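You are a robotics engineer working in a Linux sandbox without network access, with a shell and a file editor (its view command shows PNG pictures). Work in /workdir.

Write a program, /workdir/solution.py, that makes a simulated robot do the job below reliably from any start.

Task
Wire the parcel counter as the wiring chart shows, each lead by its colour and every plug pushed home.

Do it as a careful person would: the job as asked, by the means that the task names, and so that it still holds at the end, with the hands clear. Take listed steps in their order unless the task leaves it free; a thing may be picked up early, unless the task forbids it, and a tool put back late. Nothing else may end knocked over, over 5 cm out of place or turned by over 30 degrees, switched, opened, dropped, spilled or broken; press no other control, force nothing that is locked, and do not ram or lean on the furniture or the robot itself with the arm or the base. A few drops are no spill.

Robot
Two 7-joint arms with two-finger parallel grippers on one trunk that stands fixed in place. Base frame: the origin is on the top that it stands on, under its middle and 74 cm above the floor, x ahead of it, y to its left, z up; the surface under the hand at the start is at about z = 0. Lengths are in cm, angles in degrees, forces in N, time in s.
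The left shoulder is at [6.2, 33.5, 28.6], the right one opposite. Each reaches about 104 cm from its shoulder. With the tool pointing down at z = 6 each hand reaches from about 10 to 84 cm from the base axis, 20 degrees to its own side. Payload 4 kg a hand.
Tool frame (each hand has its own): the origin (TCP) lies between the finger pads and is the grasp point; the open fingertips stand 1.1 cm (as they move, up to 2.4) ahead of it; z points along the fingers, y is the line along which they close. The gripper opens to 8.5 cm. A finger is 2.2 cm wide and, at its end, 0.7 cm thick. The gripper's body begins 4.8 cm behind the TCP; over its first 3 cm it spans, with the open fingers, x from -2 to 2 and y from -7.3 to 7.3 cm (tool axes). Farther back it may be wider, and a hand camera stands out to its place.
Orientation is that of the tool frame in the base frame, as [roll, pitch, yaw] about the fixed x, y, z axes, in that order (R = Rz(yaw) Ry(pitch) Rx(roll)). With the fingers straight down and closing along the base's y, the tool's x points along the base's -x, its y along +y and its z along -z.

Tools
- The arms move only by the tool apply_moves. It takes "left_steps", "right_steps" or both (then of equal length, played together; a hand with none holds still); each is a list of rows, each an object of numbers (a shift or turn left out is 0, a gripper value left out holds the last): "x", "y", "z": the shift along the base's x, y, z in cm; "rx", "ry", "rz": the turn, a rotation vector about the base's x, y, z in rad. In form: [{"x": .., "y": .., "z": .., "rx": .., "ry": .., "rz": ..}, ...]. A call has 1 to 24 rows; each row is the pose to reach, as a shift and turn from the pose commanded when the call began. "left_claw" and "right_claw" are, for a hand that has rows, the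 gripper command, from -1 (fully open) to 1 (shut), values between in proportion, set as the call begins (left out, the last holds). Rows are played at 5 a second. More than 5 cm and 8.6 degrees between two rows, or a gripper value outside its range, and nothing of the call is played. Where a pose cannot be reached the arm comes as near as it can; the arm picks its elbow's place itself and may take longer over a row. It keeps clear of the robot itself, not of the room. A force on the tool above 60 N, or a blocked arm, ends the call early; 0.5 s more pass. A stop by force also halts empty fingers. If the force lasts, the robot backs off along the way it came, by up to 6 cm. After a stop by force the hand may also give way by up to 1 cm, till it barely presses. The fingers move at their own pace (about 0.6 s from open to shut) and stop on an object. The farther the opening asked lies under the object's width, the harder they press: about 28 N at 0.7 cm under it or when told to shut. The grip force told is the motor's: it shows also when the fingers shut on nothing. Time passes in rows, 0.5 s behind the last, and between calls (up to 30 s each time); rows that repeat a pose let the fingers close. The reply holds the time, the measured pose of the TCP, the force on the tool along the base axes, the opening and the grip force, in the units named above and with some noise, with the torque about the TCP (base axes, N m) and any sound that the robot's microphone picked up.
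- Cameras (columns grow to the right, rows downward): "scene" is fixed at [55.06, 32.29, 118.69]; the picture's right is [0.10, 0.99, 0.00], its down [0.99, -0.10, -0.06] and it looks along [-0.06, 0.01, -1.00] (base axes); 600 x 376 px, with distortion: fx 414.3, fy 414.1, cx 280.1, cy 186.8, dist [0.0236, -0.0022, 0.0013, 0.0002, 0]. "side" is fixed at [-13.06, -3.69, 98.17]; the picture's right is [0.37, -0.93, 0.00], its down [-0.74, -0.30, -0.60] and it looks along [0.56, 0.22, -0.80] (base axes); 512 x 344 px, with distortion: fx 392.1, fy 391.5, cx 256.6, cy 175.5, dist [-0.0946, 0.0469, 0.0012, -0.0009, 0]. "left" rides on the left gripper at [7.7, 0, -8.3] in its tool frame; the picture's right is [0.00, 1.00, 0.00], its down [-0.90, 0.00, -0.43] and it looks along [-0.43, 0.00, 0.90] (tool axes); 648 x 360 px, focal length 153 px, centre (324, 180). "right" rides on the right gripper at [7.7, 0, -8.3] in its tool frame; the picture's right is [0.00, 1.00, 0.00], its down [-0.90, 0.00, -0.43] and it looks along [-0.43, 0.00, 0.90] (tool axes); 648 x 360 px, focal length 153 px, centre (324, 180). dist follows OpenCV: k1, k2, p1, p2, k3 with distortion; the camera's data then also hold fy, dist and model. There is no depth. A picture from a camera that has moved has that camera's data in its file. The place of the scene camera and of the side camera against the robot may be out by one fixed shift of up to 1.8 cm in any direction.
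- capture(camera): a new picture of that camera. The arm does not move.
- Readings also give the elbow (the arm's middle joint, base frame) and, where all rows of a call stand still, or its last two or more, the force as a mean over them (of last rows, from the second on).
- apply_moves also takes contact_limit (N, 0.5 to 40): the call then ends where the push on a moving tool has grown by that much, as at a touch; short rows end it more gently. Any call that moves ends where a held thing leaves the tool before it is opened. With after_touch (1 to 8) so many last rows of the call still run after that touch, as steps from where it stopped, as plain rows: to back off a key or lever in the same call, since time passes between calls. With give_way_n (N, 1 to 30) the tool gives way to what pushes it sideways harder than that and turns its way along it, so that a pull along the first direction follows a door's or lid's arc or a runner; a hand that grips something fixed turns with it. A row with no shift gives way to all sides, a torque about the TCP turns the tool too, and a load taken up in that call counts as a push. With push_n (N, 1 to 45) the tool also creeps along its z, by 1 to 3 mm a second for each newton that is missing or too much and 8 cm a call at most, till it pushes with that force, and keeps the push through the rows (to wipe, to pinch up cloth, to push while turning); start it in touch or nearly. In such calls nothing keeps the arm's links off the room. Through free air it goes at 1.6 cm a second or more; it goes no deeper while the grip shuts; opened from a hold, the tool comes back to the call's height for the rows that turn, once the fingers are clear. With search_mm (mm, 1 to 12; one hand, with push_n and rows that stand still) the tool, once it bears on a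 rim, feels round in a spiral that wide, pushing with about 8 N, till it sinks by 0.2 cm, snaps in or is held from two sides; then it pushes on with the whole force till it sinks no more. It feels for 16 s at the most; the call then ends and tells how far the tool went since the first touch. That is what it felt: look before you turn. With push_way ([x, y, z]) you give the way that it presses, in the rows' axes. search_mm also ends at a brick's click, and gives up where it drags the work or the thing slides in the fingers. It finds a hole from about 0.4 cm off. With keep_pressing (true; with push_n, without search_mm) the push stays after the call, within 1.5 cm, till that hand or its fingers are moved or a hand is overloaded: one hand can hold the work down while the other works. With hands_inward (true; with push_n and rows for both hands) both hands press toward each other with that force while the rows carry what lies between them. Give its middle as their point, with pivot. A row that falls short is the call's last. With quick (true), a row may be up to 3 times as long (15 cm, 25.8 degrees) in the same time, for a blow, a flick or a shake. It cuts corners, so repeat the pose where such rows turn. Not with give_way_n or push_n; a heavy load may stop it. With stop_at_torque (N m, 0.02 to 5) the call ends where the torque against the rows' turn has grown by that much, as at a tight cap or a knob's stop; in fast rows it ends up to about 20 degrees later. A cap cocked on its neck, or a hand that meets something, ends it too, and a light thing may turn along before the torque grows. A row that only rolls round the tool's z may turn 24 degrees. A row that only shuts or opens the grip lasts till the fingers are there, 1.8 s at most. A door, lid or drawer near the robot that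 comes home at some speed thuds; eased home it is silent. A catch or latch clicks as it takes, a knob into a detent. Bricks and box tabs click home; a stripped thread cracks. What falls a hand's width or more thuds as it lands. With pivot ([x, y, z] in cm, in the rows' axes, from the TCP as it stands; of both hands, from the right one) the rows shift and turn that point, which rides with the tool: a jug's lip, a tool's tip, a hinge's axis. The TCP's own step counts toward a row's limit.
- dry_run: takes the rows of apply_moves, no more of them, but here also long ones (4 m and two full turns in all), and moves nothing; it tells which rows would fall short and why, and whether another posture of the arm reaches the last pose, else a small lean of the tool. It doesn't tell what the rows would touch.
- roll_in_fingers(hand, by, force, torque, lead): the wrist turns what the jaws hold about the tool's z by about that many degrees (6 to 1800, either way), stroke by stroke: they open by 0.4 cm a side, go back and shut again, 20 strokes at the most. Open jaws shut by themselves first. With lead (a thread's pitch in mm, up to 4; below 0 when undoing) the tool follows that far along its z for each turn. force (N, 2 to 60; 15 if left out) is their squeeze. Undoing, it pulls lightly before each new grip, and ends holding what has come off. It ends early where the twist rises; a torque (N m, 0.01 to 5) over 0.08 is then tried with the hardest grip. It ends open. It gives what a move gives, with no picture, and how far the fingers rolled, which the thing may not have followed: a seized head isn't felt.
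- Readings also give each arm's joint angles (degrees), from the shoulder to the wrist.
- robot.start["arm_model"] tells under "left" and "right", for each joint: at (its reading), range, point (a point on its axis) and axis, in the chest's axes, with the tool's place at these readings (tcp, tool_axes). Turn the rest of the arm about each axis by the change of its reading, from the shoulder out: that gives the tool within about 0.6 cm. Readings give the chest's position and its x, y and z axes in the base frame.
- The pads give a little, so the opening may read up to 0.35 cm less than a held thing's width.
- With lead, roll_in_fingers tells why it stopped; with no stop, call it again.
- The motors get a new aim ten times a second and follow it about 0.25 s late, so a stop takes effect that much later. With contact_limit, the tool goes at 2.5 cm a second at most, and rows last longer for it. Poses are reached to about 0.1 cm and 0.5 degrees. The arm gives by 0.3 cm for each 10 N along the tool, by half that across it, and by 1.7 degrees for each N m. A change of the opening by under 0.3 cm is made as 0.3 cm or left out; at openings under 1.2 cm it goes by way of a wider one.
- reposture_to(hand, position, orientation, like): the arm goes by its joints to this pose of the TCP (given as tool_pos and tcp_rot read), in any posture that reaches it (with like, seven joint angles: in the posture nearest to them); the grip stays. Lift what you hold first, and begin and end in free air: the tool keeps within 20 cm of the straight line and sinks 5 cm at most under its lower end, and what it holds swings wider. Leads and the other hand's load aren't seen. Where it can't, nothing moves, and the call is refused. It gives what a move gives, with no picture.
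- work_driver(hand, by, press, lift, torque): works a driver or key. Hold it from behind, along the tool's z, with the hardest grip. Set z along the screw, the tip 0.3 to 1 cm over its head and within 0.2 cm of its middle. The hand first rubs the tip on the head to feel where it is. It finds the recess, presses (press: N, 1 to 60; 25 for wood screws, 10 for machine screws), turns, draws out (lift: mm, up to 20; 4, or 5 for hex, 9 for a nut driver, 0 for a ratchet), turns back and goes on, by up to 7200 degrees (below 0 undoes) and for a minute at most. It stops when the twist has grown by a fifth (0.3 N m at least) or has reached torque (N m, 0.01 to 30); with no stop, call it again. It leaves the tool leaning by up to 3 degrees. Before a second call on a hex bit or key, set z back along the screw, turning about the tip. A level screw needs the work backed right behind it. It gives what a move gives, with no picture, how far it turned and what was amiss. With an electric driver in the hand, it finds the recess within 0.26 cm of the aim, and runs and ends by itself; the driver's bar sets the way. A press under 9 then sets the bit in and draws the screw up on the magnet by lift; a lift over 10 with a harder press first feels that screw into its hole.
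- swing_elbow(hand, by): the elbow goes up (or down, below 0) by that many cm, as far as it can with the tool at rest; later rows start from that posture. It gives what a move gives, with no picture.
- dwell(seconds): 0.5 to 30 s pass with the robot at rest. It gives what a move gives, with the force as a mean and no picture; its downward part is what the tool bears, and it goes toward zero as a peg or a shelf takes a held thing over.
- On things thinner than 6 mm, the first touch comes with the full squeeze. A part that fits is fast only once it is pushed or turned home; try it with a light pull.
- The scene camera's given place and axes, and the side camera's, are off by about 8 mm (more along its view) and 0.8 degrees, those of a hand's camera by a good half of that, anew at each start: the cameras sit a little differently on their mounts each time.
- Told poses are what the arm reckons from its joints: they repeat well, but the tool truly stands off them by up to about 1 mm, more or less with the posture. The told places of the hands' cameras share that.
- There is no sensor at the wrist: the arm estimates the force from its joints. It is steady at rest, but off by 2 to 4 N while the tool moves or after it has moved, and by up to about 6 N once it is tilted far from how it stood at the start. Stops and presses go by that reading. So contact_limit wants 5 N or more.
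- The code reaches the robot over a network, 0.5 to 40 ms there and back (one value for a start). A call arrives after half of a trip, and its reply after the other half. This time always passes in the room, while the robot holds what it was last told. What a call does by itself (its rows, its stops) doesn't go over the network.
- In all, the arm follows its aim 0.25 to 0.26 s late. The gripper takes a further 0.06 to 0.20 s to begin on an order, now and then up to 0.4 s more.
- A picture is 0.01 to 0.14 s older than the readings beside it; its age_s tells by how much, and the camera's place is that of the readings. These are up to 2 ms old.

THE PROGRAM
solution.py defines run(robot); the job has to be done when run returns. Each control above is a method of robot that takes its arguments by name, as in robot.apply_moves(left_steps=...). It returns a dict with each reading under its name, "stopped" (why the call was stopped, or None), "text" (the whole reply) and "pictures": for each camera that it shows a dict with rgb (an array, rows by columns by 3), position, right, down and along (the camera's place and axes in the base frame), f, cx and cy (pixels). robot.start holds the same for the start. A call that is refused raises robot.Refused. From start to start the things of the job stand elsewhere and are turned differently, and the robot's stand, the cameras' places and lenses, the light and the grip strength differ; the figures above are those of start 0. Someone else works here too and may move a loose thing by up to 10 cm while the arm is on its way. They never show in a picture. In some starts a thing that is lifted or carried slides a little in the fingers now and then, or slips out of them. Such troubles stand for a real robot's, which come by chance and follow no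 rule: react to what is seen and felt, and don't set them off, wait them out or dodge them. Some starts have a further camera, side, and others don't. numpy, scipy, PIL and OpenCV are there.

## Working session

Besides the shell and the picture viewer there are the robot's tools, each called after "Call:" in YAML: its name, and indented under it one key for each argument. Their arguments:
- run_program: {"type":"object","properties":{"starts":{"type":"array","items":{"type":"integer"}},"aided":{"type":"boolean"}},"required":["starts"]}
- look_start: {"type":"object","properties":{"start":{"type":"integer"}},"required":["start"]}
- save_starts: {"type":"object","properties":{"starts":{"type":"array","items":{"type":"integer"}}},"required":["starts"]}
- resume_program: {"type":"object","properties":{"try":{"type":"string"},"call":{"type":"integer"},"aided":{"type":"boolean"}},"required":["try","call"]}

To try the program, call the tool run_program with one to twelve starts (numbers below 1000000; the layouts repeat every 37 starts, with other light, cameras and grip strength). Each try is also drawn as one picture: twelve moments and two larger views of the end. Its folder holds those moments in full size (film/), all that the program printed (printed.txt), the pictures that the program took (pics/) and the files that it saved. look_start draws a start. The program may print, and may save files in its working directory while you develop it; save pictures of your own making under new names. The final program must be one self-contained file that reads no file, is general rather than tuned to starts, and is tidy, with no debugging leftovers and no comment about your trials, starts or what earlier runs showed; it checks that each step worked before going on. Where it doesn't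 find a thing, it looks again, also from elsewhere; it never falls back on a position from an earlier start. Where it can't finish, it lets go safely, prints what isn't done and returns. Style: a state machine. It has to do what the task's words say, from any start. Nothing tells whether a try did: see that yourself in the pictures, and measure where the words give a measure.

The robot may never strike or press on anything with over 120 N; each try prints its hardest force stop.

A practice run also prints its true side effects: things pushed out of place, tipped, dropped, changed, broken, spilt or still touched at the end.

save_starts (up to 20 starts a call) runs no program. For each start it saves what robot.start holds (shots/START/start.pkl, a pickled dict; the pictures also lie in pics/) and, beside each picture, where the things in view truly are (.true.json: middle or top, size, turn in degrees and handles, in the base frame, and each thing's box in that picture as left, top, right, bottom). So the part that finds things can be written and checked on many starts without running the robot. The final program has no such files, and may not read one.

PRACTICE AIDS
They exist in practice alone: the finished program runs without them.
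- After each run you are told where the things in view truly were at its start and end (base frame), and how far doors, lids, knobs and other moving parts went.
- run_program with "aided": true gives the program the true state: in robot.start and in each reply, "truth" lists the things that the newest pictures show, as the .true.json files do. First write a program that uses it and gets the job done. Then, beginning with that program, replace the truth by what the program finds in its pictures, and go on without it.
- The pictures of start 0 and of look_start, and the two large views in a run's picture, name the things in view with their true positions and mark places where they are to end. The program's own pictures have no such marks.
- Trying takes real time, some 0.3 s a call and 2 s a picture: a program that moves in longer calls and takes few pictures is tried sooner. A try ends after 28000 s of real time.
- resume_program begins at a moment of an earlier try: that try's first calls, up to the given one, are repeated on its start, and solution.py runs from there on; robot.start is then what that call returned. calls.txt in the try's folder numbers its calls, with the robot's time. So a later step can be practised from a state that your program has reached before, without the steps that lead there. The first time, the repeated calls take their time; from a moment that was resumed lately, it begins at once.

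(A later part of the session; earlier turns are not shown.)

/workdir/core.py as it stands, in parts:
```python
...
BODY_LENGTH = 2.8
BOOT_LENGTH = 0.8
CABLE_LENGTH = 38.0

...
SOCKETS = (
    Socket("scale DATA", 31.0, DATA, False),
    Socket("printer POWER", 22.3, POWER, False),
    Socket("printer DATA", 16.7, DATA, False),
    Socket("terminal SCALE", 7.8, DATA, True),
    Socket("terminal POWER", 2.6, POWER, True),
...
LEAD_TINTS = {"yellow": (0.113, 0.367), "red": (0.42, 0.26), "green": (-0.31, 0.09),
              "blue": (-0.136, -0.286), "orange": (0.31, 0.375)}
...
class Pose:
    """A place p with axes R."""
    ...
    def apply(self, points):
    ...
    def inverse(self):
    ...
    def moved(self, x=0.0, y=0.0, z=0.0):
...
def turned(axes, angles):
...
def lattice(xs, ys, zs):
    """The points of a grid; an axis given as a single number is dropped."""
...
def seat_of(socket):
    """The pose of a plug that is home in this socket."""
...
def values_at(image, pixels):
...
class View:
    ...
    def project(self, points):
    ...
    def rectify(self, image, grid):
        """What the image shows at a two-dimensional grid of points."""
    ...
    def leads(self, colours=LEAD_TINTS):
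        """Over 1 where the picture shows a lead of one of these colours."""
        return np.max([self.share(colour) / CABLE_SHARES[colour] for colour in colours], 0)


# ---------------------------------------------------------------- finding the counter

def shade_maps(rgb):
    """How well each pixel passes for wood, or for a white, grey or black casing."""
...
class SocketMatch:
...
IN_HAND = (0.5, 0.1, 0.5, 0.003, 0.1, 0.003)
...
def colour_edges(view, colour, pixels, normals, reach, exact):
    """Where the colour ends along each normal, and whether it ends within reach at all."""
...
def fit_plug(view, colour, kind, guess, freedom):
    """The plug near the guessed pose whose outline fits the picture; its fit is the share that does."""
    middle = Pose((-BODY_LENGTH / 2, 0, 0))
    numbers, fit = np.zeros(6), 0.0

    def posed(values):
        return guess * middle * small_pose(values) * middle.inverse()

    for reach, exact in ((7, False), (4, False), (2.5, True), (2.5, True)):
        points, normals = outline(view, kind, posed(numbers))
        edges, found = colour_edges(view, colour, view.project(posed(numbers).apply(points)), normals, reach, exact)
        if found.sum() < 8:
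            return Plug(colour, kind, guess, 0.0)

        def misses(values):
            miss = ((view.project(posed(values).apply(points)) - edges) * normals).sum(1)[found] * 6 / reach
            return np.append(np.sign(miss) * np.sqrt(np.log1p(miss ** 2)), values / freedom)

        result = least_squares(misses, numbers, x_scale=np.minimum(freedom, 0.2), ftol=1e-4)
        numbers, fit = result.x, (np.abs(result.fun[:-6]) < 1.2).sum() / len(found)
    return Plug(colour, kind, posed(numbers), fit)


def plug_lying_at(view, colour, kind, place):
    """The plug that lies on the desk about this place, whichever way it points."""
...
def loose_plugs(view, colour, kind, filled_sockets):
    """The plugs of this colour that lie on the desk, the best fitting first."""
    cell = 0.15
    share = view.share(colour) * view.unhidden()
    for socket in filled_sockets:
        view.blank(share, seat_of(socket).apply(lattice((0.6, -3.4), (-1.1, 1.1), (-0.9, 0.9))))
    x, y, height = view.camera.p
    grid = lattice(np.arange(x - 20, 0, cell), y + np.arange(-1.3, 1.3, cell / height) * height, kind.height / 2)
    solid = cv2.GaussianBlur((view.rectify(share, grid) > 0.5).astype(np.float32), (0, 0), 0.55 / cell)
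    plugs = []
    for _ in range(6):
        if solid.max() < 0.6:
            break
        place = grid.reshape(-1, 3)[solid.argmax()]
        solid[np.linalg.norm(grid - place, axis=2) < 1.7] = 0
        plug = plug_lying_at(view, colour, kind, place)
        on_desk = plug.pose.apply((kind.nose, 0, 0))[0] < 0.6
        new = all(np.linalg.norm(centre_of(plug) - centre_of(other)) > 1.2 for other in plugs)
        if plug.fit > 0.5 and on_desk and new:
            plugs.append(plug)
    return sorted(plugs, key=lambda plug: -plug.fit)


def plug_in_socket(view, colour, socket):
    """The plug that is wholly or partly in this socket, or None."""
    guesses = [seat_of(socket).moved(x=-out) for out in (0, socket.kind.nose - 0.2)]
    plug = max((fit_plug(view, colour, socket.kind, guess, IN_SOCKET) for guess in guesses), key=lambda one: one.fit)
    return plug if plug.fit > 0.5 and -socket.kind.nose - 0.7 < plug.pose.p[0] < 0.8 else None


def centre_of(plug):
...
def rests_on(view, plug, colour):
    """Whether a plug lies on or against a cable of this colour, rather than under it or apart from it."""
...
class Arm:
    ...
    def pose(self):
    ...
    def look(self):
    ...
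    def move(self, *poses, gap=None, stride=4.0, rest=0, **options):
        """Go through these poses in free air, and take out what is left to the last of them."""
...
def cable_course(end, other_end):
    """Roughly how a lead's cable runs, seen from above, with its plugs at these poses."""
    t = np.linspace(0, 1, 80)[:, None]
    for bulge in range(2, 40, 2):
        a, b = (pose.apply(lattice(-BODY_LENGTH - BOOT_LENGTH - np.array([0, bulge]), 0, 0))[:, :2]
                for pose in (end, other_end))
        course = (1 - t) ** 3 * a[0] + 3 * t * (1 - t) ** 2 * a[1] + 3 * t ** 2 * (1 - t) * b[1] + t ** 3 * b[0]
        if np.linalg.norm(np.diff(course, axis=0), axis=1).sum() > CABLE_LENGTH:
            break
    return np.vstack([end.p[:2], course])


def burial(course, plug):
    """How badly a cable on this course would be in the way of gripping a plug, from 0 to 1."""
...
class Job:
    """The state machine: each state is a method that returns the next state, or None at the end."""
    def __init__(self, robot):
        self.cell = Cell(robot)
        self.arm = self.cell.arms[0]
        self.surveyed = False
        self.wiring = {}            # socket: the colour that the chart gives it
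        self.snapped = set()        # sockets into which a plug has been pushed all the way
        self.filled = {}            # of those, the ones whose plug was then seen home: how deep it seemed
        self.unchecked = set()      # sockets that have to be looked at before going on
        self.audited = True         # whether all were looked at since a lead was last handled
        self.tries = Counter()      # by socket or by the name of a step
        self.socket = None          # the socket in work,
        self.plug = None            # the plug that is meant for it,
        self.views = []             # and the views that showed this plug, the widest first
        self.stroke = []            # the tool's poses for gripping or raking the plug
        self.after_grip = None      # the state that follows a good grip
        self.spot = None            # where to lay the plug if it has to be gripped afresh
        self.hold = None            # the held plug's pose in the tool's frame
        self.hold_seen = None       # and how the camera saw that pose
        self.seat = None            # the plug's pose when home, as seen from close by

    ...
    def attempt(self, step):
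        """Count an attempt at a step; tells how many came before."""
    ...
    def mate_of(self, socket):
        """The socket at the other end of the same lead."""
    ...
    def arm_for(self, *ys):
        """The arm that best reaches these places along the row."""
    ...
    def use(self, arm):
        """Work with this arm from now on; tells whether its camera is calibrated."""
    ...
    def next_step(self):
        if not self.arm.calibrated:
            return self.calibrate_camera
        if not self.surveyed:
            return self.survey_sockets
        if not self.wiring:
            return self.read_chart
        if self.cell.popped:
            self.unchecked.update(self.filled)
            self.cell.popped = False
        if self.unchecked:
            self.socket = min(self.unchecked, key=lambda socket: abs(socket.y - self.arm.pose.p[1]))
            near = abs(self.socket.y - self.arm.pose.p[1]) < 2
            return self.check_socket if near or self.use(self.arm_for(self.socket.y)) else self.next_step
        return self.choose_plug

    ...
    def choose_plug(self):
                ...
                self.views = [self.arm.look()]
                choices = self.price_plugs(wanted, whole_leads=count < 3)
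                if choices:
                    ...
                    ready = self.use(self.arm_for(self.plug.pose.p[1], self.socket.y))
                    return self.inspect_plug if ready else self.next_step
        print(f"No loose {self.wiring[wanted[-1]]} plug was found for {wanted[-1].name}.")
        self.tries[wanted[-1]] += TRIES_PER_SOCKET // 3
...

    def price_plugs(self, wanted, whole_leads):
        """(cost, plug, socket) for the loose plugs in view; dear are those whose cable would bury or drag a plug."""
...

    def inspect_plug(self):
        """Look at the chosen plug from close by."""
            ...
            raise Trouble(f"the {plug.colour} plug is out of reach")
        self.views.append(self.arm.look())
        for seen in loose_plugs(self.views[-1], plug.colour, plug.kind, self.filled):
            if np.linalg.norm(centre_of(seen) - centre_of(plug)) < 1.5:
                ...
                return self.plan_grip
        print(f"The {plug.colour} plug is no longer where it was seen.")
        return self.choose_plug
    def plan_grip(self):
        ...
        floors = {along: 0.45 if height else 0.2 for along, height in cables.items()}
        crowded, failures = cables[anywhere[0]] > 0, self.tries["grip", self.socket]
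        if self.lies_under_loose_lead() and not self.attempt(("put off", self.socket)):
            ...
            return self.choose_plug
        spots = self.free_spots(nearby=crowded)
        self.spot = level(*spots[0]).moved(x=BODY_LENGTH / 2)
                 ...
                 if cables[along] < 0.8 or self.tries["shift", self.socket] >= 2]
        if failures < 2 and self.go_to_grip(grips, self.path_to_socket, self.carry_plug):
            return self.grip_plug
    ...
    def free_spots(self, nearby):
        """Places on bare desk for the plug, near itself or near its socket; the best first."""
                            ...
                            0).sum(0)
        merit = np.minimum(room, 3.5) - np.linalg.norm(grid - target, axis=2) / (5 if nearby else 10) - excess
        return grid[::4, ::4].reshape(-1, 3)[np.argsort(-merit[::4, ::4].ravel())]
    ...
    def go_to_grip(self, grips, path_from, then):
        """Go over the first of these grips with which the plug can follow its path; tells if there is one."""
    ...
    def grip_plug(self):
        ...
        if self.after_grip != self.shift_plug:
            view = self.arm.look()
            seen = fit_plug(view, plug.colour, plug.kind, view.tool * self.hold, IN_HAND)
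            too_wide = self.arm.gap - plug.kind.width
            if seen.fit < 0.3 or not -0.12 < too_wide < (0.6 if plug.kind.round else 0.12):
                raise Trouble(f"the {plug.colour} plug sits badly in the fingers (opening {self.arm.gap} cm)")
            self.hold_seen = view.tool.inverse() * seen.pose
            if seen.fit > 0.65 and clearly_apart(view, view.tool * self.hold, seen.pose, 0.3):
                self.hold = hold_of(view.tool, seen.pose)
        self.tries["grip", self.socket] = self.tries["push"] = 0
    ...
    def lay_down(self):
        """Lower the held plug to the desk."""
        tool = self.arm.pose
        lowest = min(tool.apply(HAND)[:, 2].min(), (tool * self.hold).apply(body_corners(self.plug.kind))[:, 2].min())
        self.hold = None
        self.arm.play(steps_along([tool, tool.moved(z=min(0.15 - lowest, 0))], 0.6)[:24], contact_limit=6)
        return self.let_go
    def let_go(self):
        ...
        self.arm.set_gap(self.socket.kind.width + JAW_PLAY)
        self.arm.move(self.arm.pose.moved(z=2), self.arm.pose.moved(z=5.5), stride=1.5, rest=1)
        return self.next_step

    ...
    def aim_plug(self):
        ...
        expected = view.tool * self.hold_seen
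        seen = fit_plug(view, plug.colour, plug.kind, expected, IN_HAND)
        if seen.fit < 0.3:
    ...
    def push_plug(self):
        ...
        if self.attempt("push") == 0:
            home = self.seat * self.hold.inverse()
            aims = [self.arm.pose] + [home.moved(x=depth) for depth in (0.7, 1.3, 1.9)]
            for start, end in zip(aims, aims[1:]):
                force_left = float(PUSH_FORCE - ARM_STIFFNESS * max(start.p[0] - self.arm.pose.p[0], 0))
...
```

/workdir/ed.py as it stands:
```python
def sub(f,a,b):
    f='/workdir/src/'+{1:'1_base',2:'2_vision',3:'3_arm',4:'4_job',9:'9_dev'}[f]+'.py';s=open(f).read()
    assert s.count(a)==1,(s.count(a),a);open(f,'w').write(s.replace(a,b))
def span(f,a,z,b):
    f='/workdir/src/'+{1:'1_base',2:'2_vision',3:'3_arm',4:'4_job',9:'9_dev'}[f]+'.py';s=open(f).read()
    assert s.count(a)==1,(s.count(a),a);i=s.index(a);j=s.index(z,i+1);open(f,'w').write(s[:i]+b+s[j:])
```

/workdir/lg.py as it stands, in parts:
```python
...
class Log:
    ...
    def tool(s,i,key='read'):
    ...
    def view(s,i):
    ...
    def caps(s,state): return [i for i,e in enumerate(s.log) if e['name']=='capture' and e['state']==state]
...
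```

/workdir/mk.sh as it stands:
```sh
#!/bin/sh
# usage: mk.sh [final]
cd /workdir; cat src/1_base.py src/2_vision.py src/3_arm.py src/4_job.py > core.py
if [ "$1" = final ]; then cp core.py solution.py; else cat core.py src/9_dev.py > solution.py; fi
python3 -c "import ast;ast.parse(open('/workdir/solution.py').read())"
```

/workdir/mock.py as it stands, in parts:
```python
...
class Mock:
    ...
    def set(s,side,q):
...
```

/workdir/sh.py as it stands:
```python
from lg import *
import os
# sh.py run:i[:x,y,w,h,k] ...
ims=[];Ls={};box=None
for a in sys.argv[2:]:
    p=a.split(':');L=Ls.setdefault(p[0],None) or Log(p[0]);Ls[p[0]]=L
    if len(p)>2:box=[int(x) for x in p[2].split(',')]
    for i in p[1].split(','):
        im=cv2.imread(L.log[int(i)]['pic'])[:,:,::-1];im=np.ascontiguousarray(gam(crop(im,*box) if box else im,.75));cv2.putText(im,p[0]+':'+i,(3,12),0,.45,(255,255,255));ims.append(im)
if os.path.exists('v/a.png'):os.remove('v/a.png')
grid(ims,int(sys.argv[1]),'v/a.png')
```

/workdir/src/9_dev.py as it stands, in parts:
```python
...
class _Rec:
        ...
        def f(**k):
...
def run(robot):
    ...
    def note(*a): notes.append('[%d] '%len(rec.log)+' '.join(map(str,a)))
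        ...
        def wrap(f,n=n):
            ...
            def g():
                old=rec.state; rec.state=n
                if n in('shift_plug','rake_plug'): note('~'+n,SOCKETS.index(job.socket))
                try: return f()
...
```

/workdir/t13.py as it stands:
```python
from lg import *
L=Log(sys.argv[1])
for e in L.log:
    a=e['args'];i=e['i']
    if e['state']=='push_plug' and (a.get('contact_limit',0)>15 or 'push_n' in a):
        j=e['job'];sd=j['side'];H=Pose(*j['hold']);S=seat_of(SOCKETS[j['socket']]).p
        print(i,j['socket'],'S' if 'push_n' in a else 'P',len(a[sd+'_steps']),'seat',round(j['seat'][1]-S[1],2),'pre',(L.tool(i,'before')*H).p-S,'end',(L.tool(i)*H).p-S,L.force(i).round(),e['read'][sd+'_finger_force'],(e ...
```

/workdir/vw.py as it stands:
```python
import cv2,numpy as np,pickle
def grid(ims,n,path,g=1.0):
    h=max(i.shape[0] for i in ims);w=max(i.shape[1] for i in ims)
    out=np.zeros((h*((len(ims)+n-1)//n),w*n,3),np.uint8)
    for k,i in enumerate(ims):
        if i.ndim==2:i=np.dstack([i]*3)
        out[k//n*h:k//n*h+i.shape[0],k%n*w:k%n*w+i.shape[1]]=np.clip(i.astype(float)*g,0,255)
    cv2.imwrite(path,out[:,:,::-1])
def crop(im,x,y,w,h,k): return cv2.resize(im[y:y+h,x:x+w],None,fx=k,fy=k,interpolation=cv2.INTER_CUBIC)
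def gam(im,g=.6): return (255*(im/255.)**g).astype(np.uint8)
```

```bash
cd /workdir; for r in 60 39 40 61 68 52; do python3 lg.py 012_$r; done; cat > seq.py <<'EOF'
from lg import *
# seq.py RUN[:ytop[:a-b]] : overview before each inspected plug
ims=[]
for a in sys.argv[1:]:
    r,*o=a.split(':');L=Log(r);c=L.caps('choose_plug');c=sorted({max(k for k in c if k<i) for i in L.caps('inspect_plug')})
    sock=lambda i:next((e['job']['socket'] for e in L.log[i:] if e['state']=='inspect_plug'),None)
    if o:c=[i for i in c if str(sock(i)) in o[0]]
    if o[1:]:c=eval('c[%s]'%o[1].replace('-',':'))
    for i in c:
        n=sock(i);v=L.view(i);g=lattice(np.arange(1,-27,-.125),np.arange(0,-45,-.125)+(41 if n<6 else 2),.8)
        im=np.ascontiguousarray(gam(v.rectify(v.rgb,g),.7));cv2.putText(im,'%s:%d>%s'%(r,i,n),(3,218),0,.45,(255,255,255));ims.append(im)
if os.path.exists('v/a.png'):os.remove('v/a.png')
grid(ims,4,'v/a.png')
EOF
python3 seq.py 012_39:6789:0-12 012_40:6789:0-12
```

```text
== 012_60
[239] ~rake_plug 3
[328] Every plug is home.
== 012_39
[206] ~shift_plug 4
[286,291] No snap at scale DATA.
[293] let_go: the left arm fell short of its goal
[298] The plug of scale DATA is not home.
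[340,345] No snap at router WAN.
[347] ~shift_plug 8
[361,370,379,388,397..13] The orange plug is no longer where it was seen.
[475,489] The plug of router LAN is not home.
[483,497] No snap at router LAN.
[558] Not done, no plug is home in: router WAN
== 012_40
[172] ~shift_plug 4
[311] The blue plug is no longer where it was seen.
[333] ~shift_plug 6
[389,403] The plug of router WAN is not home.
[397,411] No snap at router WAN.
[447] Every plug is home.
== 012_61
[232] No snap at terminal POWER.
[239] The plug of terminal POWER is not home.
[321] Every plug is home.
== 012_68
[182] No snap at printer DATA.
[189] The plug of printer DATA is not home.
[293] Every plug is home.
== 012_52
[242] ~shift_plug 3
[277] ~shift_plug 0
[332] Every plug is home.
```

View /workdir/v/a.png

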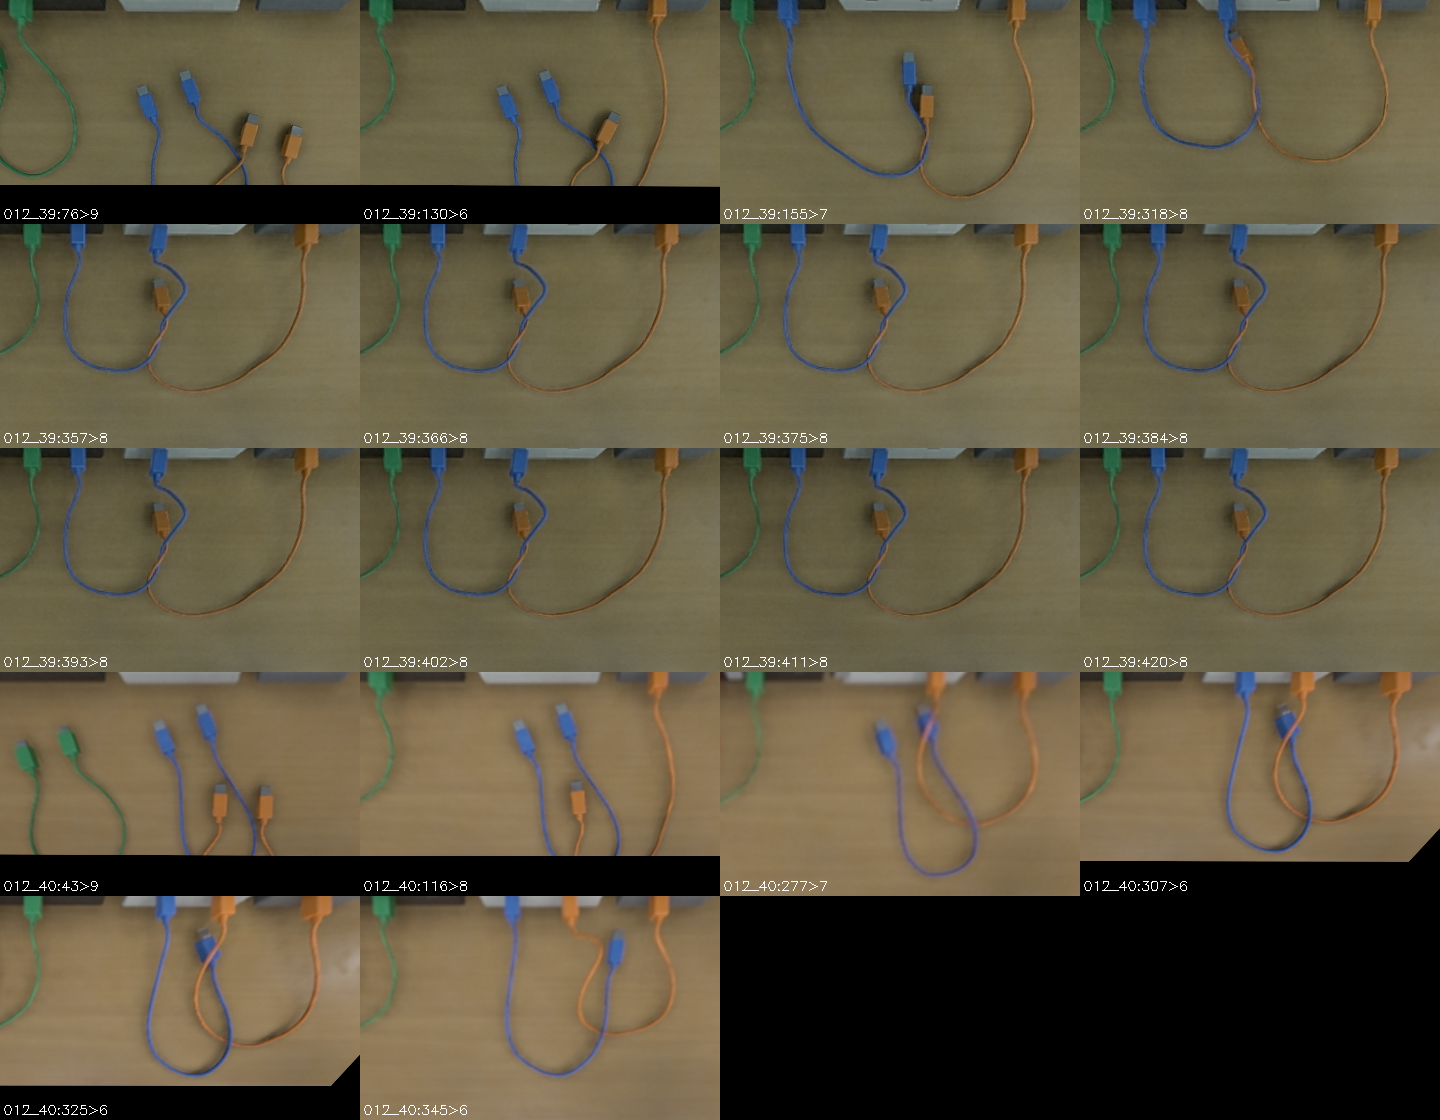

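```bash
cd /workdir && python3 lg.py 012_39 276 308 | grep -v "choose_plug" | cut -c1-170;  python3 lg.py 012_39 333 350 | cut -c1-170; python3 tr.py 012_39 0; python3 tr.py 012_39 8; python3 t13.py 012_61 | grep " 4 [PS]";python3 tr.py 012_61 4; python3 t13.py 012_68 | grep " 2 [PS]"; python3 tr.py 012_68 2
```

```text
276 l plan_grip 0 repos {} [-20.23  17.72  28.04] h111 F [ 2.  1. -1.] 2.66   
277 l plan_grip 0 apply {'left_steps': 8} [-15.88  28.42   6.84] h111 F [2. 1. 1.] 2.66   
278 l grip_plug 0 apply {'left_steps': 9, 'contact_limit': 9} [-15.86  28.45   2.85] h111 F [-0.  1.  2.] 2.66   
279 l grip_plug 0 apply {'left_steps': 4, 'left_claw': 1.0} [-15.85  28.45   2.86] h111 F [-0.  1.  3.] 1.81   
280 l grip_plug 0 captu {}
281 l carry_plug 0 apply {'left_steps': 20} [-6.27 31.02  7.79] h0 F [-1.  1. -0.] 1.81   
282 l carry_plug 0 apply {'left_steps': 3} [-4.69 31.    4.99] h-0 F [1. 3. 1.] 1.81   
283 l aim_plug 0 captu {}
284 l aim_plug 0 apply {'left_steps': 4} [-3.58 31.05  5.27] h-0 F [1. 2. 2.] 1.81   
285 l push_plug 0 apply {'left_steps': 11, 'contact_limit': 30.0} [-3.02 31.14  5.35] h0 F [-21.  -9.   5.] 1.81   
286 l draw_back 0 apply {'left_steps': 2} [-3.01 31.13  5.36] h0 F [-2. -2.  2.] 1.81   
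287 l draw_back 0 apply {'left_steps': 8, 'contact_limit': 10} [-4.65 31.07  4.98] h0 F [2. 0. 0.] 1.81   
288 l aim_plug 0 captu {}
289 l aim_plug 0 apply {'left_steps': 4} [-3.61 31.04  5.34] h0 F [ 0.  3. -1.] 1.81   
290 l push_plug 0 apply {'left_steps': 4, 'push_n': 30.0, 'search_mm': 4} [-2.28 31.03  5.7 ] h-0 F [-1.  3. -1.] 1.81 stopped in row 4 (left hand): it sank and bears aga
291 l let_go 0 apply {'left_steps': 4, 'left_claw': 0.36} [-2.3  31.04  5.7 ] h-0 F [-0.  2. -1.] 2.66   
292 l let_go 0 apply {'left_steps': 6} [-2.4  30.86  8.83] h-0 F [ 1.  1. -0.] 2.66   
293 l check_socket 0 captu {}
296 l check_socket 0 apply {'left_steps': 3, 'left_claw': 0.36} [-5.03 30.97  9.03] h-0 F [0. 2. 0.] 2.66   
297 l check_socket 0 captu {}
300 l grip_in_socket 0 apply {'left_steps': 2} [-2.88 30.7   8.82] h5 F [-0.  3.  1.] 2.66   
301 l grip_plug 0 apply {'left_steps': 9, 'contact_limit': 9} [-2.83 30.71  4.81] h5 F [-0.  1.  1.] 2.66   
302 l grip_plug 0 apply {'left_steps': 4, 'left_claw': 1.0} [-2.88 30.75  4.81] h5 F [0. 2. 0.] 1.81   
303 l grip_plug 0 captu {}
304 l push_plug 0 apply {'left_steps': 8, 'contact_limit': 30.0} [-2.7  31.06  4.83] h0 F [-19.  -6.   6.] 1.81   
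305 l push_plug 0 apply {'left_steps': 4, 'contact_limit': 7.98} [-2.31 31.04  4.83] h0 F [-1.  4. -1.] 1.81 stopped in row 4 (left hand): the force on the tool changed b
306 l let_go 0 apply {'left_steps': 4, 'left_claw': 0.36} [-2.29 31.02  4.81] h0 F [ 0.  2. -2.] 2.66   
307 l let_go 0 apply {'left_steps': 6} [-2.25 30.97 10.3 ] h0 F [-1.  4. -1.] 2.66   
333 l grip_plug 8 apply {'left_steps': 8, 'contact_limit': 9} [ -5.59 -18.7    3.03] h35 F [-1.  3. -0.] 2.48   
334 l grip_plug 8 apply {'left_steps': 4, 'left_claw': 1.0} [ -5.62 -18.68   3.01] h35 F [-2.  3. -1.] 1.59   
335 l grip_plug 8 captu {}
336 l carry_plug 8 apply {'left_steps': 14} [ -5.13 -23.66   4.71] h-0 F [1. 3. 0.] 1.59   
337 l aim_plug 8 captu {}
338 l aim_plug 8 apply {'left_steps': 4} [ -4.18 -23.67   5.03] h0 F [-0.  4. -0.] 1.59   
339 l push_plug 8 apply {'left_steps': 13, 'contact_limit': 30.0} [ -3.25 -23.7    4.5 ] h0 F [-25.   6.   7.] 1.59   
340 l draw_back 8 apply {'left_steps': 2} [ -3.29 -23.7    4.61] h1 F [-1.  5.  0.] 1.59   
341 l draw_back 8 apply {'left_steps': 9, 'contact_limit': 10} [ -5.11 -23.69   4.7 ] h0 F [-1.  2.  1.] 1.59   
342 l aim_plug 8 captu {}
343 l aim_plug 8 apply {'left_steps': 4} [ -4.2  -23.67   4.96] h0 F [-1.  1.  0.] 1.59   
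344 l push_plug 8 apply {'left_steps': 4, 'push_n': 30.0, 'search_mm': 4} [ -3.33 -23.67   4.94] h0 F [-7.  4. -1.] 1.59   
345 l draw_back 8 apply {'left_steps': 2} [ -3.33 -23.68   4.94] h0 F [-7.  4. -0.] 1.59   
346 l draw_back 8 apply {'left_steps': 9, 'contact_limit': 10} [ -4.61 -23.81   4.84] h-0 F [-1.  2. -1.] 1.59   
347 l shift_plug 8 apply {'left_steps': 10} [ -8.47 -14.31   7.59] h-0 F [-2.  1.  0.] 1.59   
348 l shift_plug 8 apply {'left_steps': 2} [ -8.98 -14.46   7.6 ] h0 F [-1. -0. -1.] 1.59   
349 l lay_down 8 apply {'left_steps': 8, 'contact_limit': 6} [ -9.   -14.54   3.7 ] h0 F [0. 0. 2.] 1.59 stopped in row 8 (left hand): the force on the tool changed by as
282 carry_plug 0 [-2.4  0.  -0.3] 0
284 aim_plug 0 [-1.34  0.07  0.  ] 0
285 push_plug 0 [-0.84  0.14  0.1 ] 0
287 draw_back 0 [-2.4  0.  -0.3] 0
289 aim_plug 0 [-1.34  0.07  0.1 ] 0
290 push_plug 0 [-0.42  0.    0.3 ] 0
291 let_go 0 [-0.49 -0.07 -0.2 ] 6
304 push_plug 0 [-0.42  0.   -0.1 ] 0
305 push_plug 0 [ 0.01  0.   -0.1 ] 0
336 carry_plug 8 [-2.91  0.04 -0.7 ] 0
338 aim_plug 8 [-1.92  0.04 -0.4 ] 0
339 push_plug 8 [-1.07  0.04 -1.  ] 0
341 draw_back 8 [-2.83 -0.03 -0.7 ] 0
343 aim_plug 8 [-1.92  0.04 -0.5 ] 0
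344 push_plug 8 [-1.07  0.04 -0.5 ] 0
346 draw_back 8 [-2.34 -0.1  -0.6 ] 0
230 4 P 12 seat -0.01 pre [-1.54 -0.03 -0.01] end [-0.56 -0.04 -0.43] [-17.  -3.  -3.] 36.8  []
244 4 P 5 seat 0.0 pre [-0.26  0.03 -0.  ] end [-0.09  0.    0.05] [-12.  -3.   4.] 37.2  ['heard: snap']
227 carry_plug 4 [-2.41  0.01 -0.1 ] 0
229 aim_plug 4 [-1.42  0.01  0.2 ] 0
230 push_plug 4 [-0.43  0.01 -0.2 ] 0
231 push_plug 4 [-0.15  0.01 -0.2 ] 0
244 push_plug 4 [-0.01  0.04 -0.1 ] 1
180 2 P 11 seat -0.06 pre [-1.38 -0.04 -0.03] end [-0.55 -0.02 -0.11] [-17.  -7.   3.] 34.8  []
194 2 P 6 seat 0.0 pre [-0.48 -0.01 -0.  ] end [-0.46  0.01  0.03] [-18.  -6.   6.] 34.8  []
177 carry_plug 2 [-2.46 -0.04 -0.4 ] 0
179 aim_plug 2 [-1.4   0.03  0.  ] 0
180 push_plug 2 [-0.62 -0.02 -0.1 ] 1
181 push_plug 2 [-0.41  0.03 -0.1 ] 0
182 let_go 2 [-0.48  0.   -0.1 ] 2
195 push_plug 2 [-0.13  0.03 -0.2 ] 0
196 let_go 2 [ 0.01  0.03 -0.1 ] 0
```

```bash
cd /workdir && python3 - <<'EOF'
from lg import *
for r,a,b in(('012_39',318,372),('012_40',305,350),('012_61',205,240),('012_52',225,280)):
    L=Log(r);print(r,sorted((i,L.log[i]['state'][:4]) for s in('inspect_plug','grip_plug','aim_plug') for i in L.caps(s) if a<i<b))
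EOF
python3 t14.py 012_39 grip_plug aim_plug | grep " 8 fit"; python3 t14.py 012_61 grip_plug aim_plug | grep " 4 fit"
```

```text
012_39 [(321, 'insp'), (335, 'grip'), (337, 'aim_'), (342, 'aim_'), (360, 'insp'), (369, 'insp')]
012_40 [(310, 'insp'), (328, 'insp'), (348, 'insp')]
012_61 [(215, 'insp'), (226, 'grip'), (228, 'aim_')]
012_52 [(237, 'insp'), (251, 'insp'), (256, 'grip'), (258, 'aim_'), (270, 'insp')]
335 grip_ 8 fit 0.66 seen-guess [ 0.08 -0.02  0.2 ] pitch 10.2 true-guess [-0.    0.02  0.2 ] h 1 81
337 aim_p 8 fit 0.42 seen-guess [ 0.42 -0.01 -0.3 ] pitch -0.6 true-guess [-0.17  0.01 -0.45] h 0 67
342 aim_p 8 fit 0.32 seen-guess [ 0.35  0.   -0.24] pitch -0.0 true-guess [-0.11 -0.03 -0.42] h -0 67
226 grip_ 4 fit 1.00 seen-guess [ 0.03 -0.06  0.17] pitch -2.5 true-guess [ 0.07 -0.05  0.15] h 0 98
228 aim_p 4 fit 1.00 seen-guess [ 0.11 -0.05  0.06] pitch -7.8 true-guess [0.11 0.01 0.2 ] h 0 98
243 grip_ 4 fit 1.00 seen-guess [ 0.05 -0.05 -0.13] pitch -3.5 true-guess [ 0.1  -0.03 -0.1 ] h 1 93
```

```bash
cd /workdir && python3 sh.py 5 012_39:321,335,337,342,360:274,140,100,110,3 012_40:310,328 012_61:215,226,228 012_52:237,251,270
```

```text
(no output)
```

View /workdir/v/a.png

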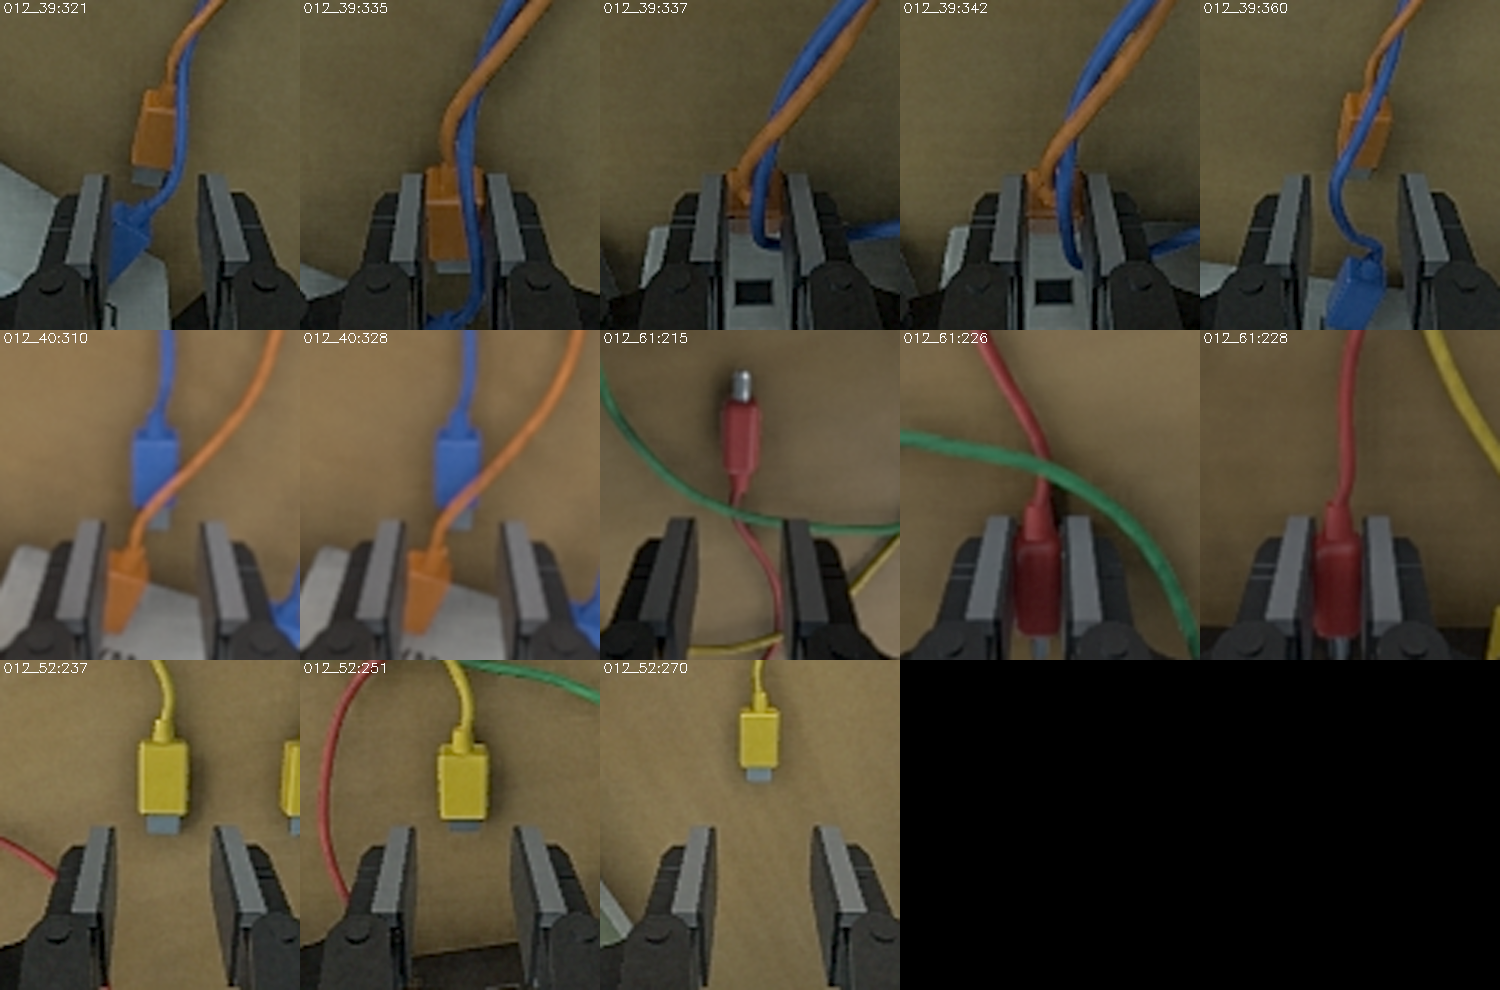

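```bash
cd /workdir && cat > t19.py <<'EOF'
from lg import *
ims=[]
for r in sys.argv[1:]:
    L=Log(r);C=Pose(*L.log[-1]['job']['counter']);done=set()
    for i in L.caps('check_socket'):
        k=L.log[i]['job']['socket']
        if k in done or k>5:continue
        done.add(k);v=L.view(i);c=max(c for c in L.caps('choose_plug') if c<i);T=L.view(c).truth
        nx=[c for c in L.caps('choose_plug') if i<c<i+14]
        if nx:v=max(map(L.view,nx),key=lambda v:v.camera.p[1])
        g=lattice(np.arange(1,-25,-.17),np.arange(41,-6,-.17),.8);im=np.ascontiguousarray(gam(v.rectify(v.rgb,g),.7))
        px=lambda p:(int((41-p[1])/.17),int((1-p[0])/.17))
        P=L.log[max(c for c in L.caps('grip_plug') if c<i)]['job']['plug'][0]
        tw=max([t for t in T if t.colour==WIRING[k]],key=lambda t:np.linalg.norm(t.pose.p-P))
        for n,p in enumerate(cable_course(seat_of(SOCKETS[k]),tw.pose)[::4]):cv2.circle(im,px(p),1,(255,255,255) if n<9 else (0,0,0),-1)
        for t in T:cv2.circle(im,px(centre_of(t)),3,(0,255,255),1)
        cv2.putText(im,'%s:%d'%(r,k),(3,148),0,.45,(255,255,255))
        if len(done)<6:ims.append(im)
if os.path.exists('v/a.png'):os.remove('v/a.png')
grid(ims,5,'v/a.png')
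EOF
python3 t19.py 012_39 012_40 012_61 012_46 012_66 012_68
```

```text
(no output)
```

View /workdir/v/a.png

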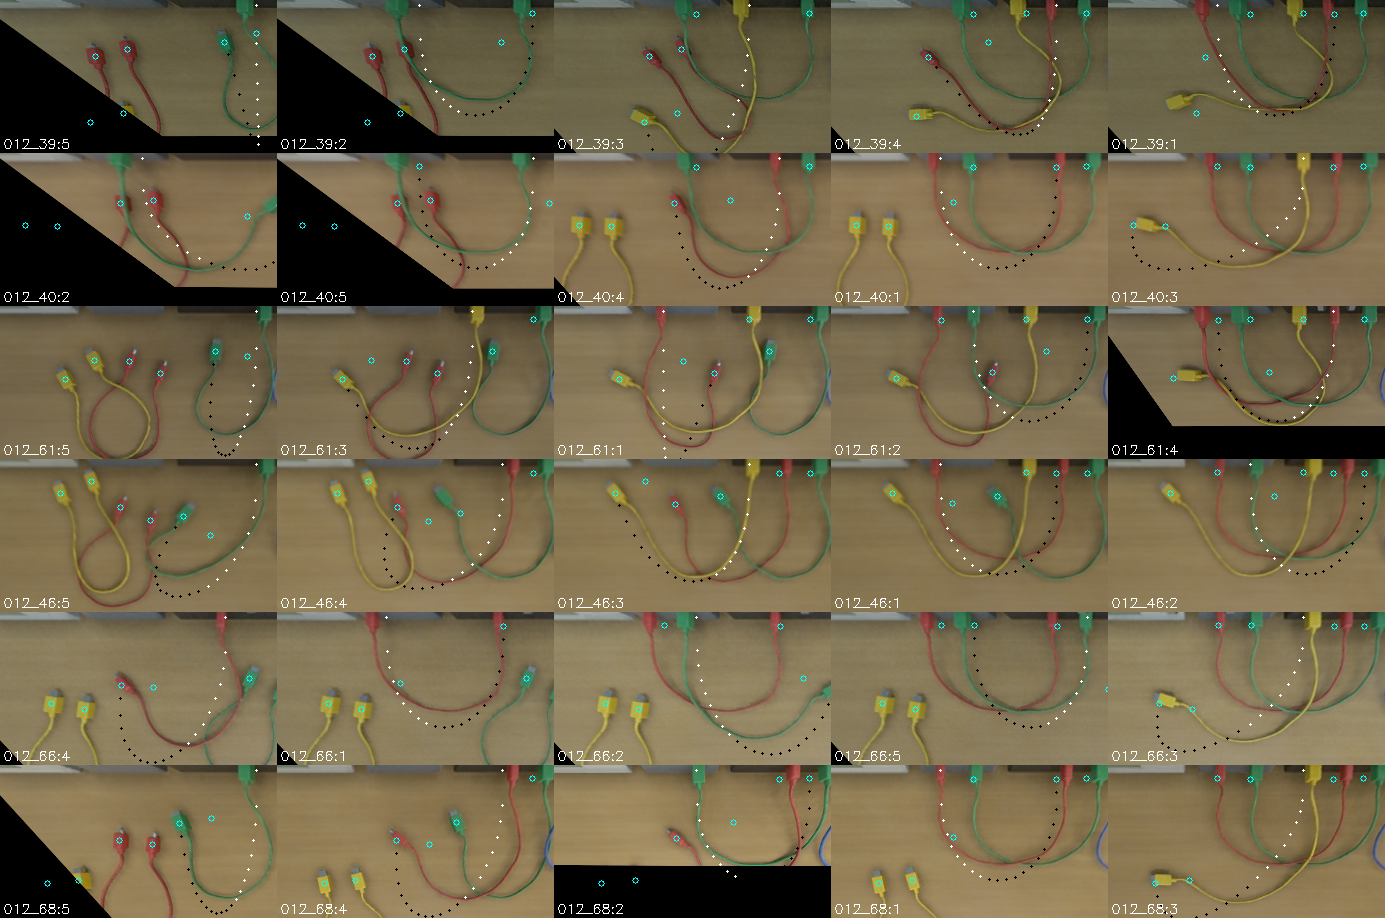

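```bash
cd /workdir && python3 - <<'EOF'
from ed import *
sub(1,"CABLE_LENGTH = 38.0","CABLE_LENGTH = 35.0")
sub(2,'''for colour in colours], 0)
''','''for colour in colours], 0)

    def hidden_by_others(self, colour):
        """1 on and right beside the leads that do not have this colour."""
        return cv2.dilate((self.leads(set(LEAD_TINTS) - {colour}) > 1.4).astype(np.float32), np.ones((5, 5)))
''')
sub(2,'''    numbers, fit = np.zeros(6), 0.0
''','''    numbers, fit, hidden = np.zeros(6), 0.0, view.hidden_by_others(colour)
''')
sub(2,'''        edges, found = colour_edges(view, colour, view.project(posed(numbers).apply(points)), normals, reach, exact)
''','''        pixels = view.project(posed(numbers).apply(points))
        edges, found = colour_edges(view, colour, pixels, normals, reach, exact)
        visible = values_at(hidden, pixels) < 0.5
        found &= visible
''')
sub(2,"< 1.2).sum() / len(found)","< 1.2).sum() / max(visible.sum(), 0.7 * len(found))")
sub(2,'''    solid = cv2.GaussianBlur((view.rectify(share, grid) > 0.5).astype(np.float32), (0, 0), 0.55 / cell)
''','''    own = (view.rectify(share, grid) > 0.5).astype(np.float32)
    solid = cv2.GaussianBlur(np.maximum(own, 0.4 * view.rectify(view.hidden_by_others(colour), grid)), (0, 0), 0.55 / cell)
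''')
sub(2,'''def plug_in_socket(''','''def plug_in_hand(view, plug, expected):
    """The held plug as seen near its expected pose, also if it has tipped between the fingers."""
    guesses = [expected * Pose((-BODY_LENGTH / 2, 0, 0), turned("y", tip)) * Pose((BODY_LENGTH / 2, 0, 0))
               for tip in (0, 20, -20)]
    straight, *tipped = (fit_plug(view, plug.colour, plug.kind, guess, IN_HAND) for guess in guesses)
    return max(straight, *tipped, key=lambda one: one.fit + 0.2 * (one is straight))


def plug_in_socket(''')
span(4,'''                choices = self.price_plugs''','''        print(f"No loose''','''                if self.pick_from(self.match_plugs(wanted), wanted, whole_leads=count < 3):
                    ready = self.use(self.arm_for(self.plug.pose.p[1], self.socket.y))
                    return self.inspect_plug if ready else self.next_step
''')
span(4,"    def price_plugs(","    def inspect_plug(",'''    def match_plugs(self, wanted):
        """The loose plugs in view, by the sockets that they are meant for."""
        plugs = {}
        for colour in dict.fromkeys(self.wiring[socket] for socket in wanted):
            free = [socket for socket in SOCKETS if self.wiring[socket] == colour and socket not in self.filled]
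            ends = loose_plugs(self.views[0], colour, free[0].kind, self.filled)[:len(free)]
            if len(ends) == 1:
                free.sort(key=lambda socket: abs(socket.y - ends[0].pose.p[1]))
            leftward = sum(end.pose.R[:, 1] for end in ends) + np.array([0, 1, 0])
            plugs.update(zip(free, sorted(ends, key=lambda end: -centre_of(end) @ leftward)))
        return plugs

    def pick_from(self, plugs, wanted, whole_leads):
        """Pick the plug whose cable harms the others least, or one that is in its way; tells if there is one."""
        view, choices = self.views[0], []
        for socket, plug in plugs.items():
            mate = self.mate_of(socket)
            if socket not in wanted or whole_leads and mate not in plugs and mate not in self.filled:
                continue
            course = cable_course(seat_of(socket), plugs[mate].pose if mate in plugs else seat_of(mate))
            harm = {other: max(burial(course, victim), 0.6 * (other != mate and rests_on(view, victim, plug.colour)))
                    for other, victim in plugs.items() if other != socket}
            out_of_sight = max(abs(socket.y - view.camera.p[1]) - 19, 0)
            cost = (6 * sum(harm.values()) + out_of_sight + 0.5 * (mate in plugs) + min(self.tries[socket], 4) / 2
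                    - plug.pose.p[0] / 12 + socket.y / 15)
            choices.append((cost, socket, course, harm))
        if not choices:
            return False
        _, self.socket, course, harm = min(choices, key=lambda choice: choice[0])
        self.keep_off = None
        for other in sorted(harm, key=harm.get, reverse=True):
            if harm[other] > 0.45 and not self.attempt(("set aside", other)):
                self.socket, self.keep_off = other, course
                break
        self.plug = plugs[self.socket]
        return True

''')
sub(4,'''    """Roughly how a lead's cable runs, seen from above, with its plugs at these poses."""''','''    """Roughly how the first half of a lead runs, seen from above, with its plugs at these poses."""''')
sub(4,"np.vstack([end.p[:2], course])","np.vstack([end.p[:2], course[:len(t) // 2]])")
sub(4,'''        self.stroke = [] ''','''        self.keep_off = None        # if the plug is only to be set aside: the cable course to keep it off
        self.stroke = [] ''')
span(4,'''        self.views.append(self.arm.look())
        for seen in''','''        print(f"The {plug.colour} plug is no''','''        view = self.arm.look()
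        self.views.append(view)
        sightings = loose_plugs(view, plug.colour, plug.kind, self.filled)
        for seen in sightings + [plug_lying_at(view, plug.colour, plug.kind, centre_of(plug))]:
            if seen.fit > 0.3 and np.linalg.norm(centre_of(seen) - centre_of(plug)) < 1.8:
                self.plug = seen
                return self.plan_grip
''')
sub(4,'''        if failures < 2 and self.go_to_grip(grips''','''        if self.keep_off is None and failures < 2 and self.go_to_grip(grips''')
sub(4,"spots = self.free_spots(nearby=crowded)","spots = self.free_spots(nearby=cables[anywhere[0]] > 0.8)")
sub(4,'''crowded, failures = cables[anywhere[0]] > 0, self.tries["grip", self.socket]''','''failures = self.tries["grip", self.socket]''')
sub(4,'''        merit = np.minimum(room''','''        if self.keep_off is not None:
            excess += np.maximum(4.5 - np.linalg.norm(grid[..., None, :2] - self.keep_off, axis=3).min(2), 0)
        merit = np.minimum(room''')
sub(4,"fit_plug(view, plug.colour, plug.kind, view.tool * self.hold, IN_HAND)","plug_in_hand(view, plug, view.tool * self.hold)")
sub(4,"fit_plug(view, plug.colour, plug.kind, expected, IN_HAND)","plug_in_hand(view, plug, expected)")
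sub(4,'''        self.arm.move(self.arm.pose.moved(z=2), self.arm.pose.moved(z=5.5), stride=1.5, rest=1)
''','''        tool = self.arm.pose
        clear = tool.moved(z=2) * Pose((0, 0, -3.5))
        self.arm.move(tool.moved(z=2), clear, stride=1.5, rest=1)
''')
sub(4,'''            home = self.seat * self.hold.inverse()
            aims = [self.arm.pose] + [home.moved(x=depth) for depth in (0.7, 1.3, 1.9)]
''','''            aim = self.cell.counter.inverse() * self.arm.aim
            lag = 0.7 * (aim.p - self.arm.pose.p)
            home = (self.seat * self.hold.inverse()).moved(*lag)
            aims = [aim.moved(*lag)] + [home.moved(x=depth) for depth in (0.7, 1.3, 1.9)]
''')
sub(9,"note('~'+n,SOCKETS.index(job.socket))","note('~'+n,SOCKETS.index(job.socket),'aside'*(job.keep_off is not None))")
EOF
./mk.sh; cat > t20.py <<'EOF'
from lg import *
# replay the choice and the inspection on logged views
for r in sys.argv[1:]:
    L=Log(r);o=[];f=[]
    for i in L.caps('inspect_plug')[:14]:
        c=max(c for c in L.caps('choose_plug') if c<i);j=L.log[i]['job'];k=j['socket']
        J=Job.__new__(Job);J.views=[L.view(c)];J.wiring=dict(zip(SOCKETS,WIRING));J.filled={SOCKETS[k]:0 for k in j['filled']};J.tries=Counter();w=[s for s in SOCKETS if s not in J.filled]
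        ok=J.pick_from(J.match_plugs(w),w,True);n=SOCKETS.index(J.socket) if ok else -1
        o.append('%d'%k+('' if n==k and J.keep_off is None else '(%d%s)'%(n,'a'*(ok and J.keep_off is not None))))
        v=L.view(i);P=[p for p in loose_plugs(v,WIRING[k],SOCKETS[k].kind,J.filled) if np.linalg.norm(p.pose.p-j['plug'][0])<4]
        if P and v.truth:
            p=P[0];t=min([t for t in v.truth if t.colour==p.colour],key=lambda t:np.linalg.norm(centre_of(t)-centre_of(p)));d=np.linalg.norm(centre_of(t)-centre_of(p));h=(p.pose.heading-t.pose.heading+180)%360-180
            if p.fit<.8 or d>.2 or abs(h)>5:f.append('%d:%.2f %.2f %.0f'%(i,p.fit,d,h))
        elif not P:f.append('%d:none'%i)
    print(r,*o,f)
EOF
python3 t20.py 012_39 012_40 012_61 012_46 012_66 012_68 012_60 012_52 010_2 010_14 010_18; python3 mock.py 2 3 9 24 | cut -c1-500
```

```text
012_39 5(9) 9 2(7a) 6(7a) 7(8a) 3(4) 4 4 1 0 8 8 8 8 ['321:0.81 0.22 -1', '360:0.72 0.54 -4', '369:0.66 0.54 -3', '378:0.60 0.52 -3']
012_40 9 2(7a) 5 8(6) 4 4 1 3 0 7(-1) 6 6 6 ['310:none', '328:0.60 0.11 -0']
012_61 9 8 6 7 5 3 1 2(2a) 4 0 ['215:0.95 0.21 1']
012_46 9 8 7 6 5 4 3 1 2 0 ['160:0.77 0.08 -0']
012_66 9 8 7 4 2(5a) 1(5a) 2(5a) 5 6 3 0 []
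012_68 9 5 6(8a) 7 8 4 2 1 3 0 []
012_60 9 8 6 7 5 4 1 2 3 3 0 ['227:1.00 0.20 1', '278:0.92 0.21 -1']
012_52 8 7 9 6 5 4 1 2 3 3 0 0 []
010_2 9 5 6(7a) 7(8a) 8 2 3(4) 4 4 1(4) 4 0 8 8 ['148:0.64 0.22 1', '309:0.82 0.22 -0', '335:0.77 0.22 1']
010_14 8 9 7 6 5 3 4(1) 2 1 0 []
010_18 9 9 8 7 5(6) 6 2(4) 3(4) 4 1 0 []
2 [58. 28.] -45 {'dry': 60, 'move': 129, 'pic': 75, 'rep': 15} t258 cpu4 sv5 | L:go_ove9 o6 e0.54* | L:go_ove6 o0 e1.00* | L:go_ove8 o6 e1.00* | L:go_ove0 o1 e0.98 | Every plug is home.
3 [58. 29.] -44 {'dry': 88, 'move': 157, 'pic': 81, 'rep': 7} t286 cpu4 sv5 | L:go_ove9 o6 e1.00* | L:go_ove8 o3 e0.83 | L:go_ove4 o0 e1.00* | L:go_ove7 o0 e1.00* | L:go_ove0 o5 e0.68 | Every plug is home.
9 [57. 27.] -44 {'dry': 52, 'move': 128, 'pic': 76, 'rep': 2} t225 cpu3 sv6 | L:go_ove9 o0 e1.00* | Every plug is home.
24 [54. 26.] -44 {'dry': 66, 'move': 141, 'pic': 78, 'rep': 11} t266 cpu4 L:survey o2 e1.00* | sv6 | L:go_ove9 o2 e1.00* | L:go_ove7 o2 e0.70 | L:go_ove8 o2 e1.00 | L:go_ove3 o0 e1.00* | L:check_7 o0 e1.00* | L:check_9 o0 e0.97* | Every plug is home.
```

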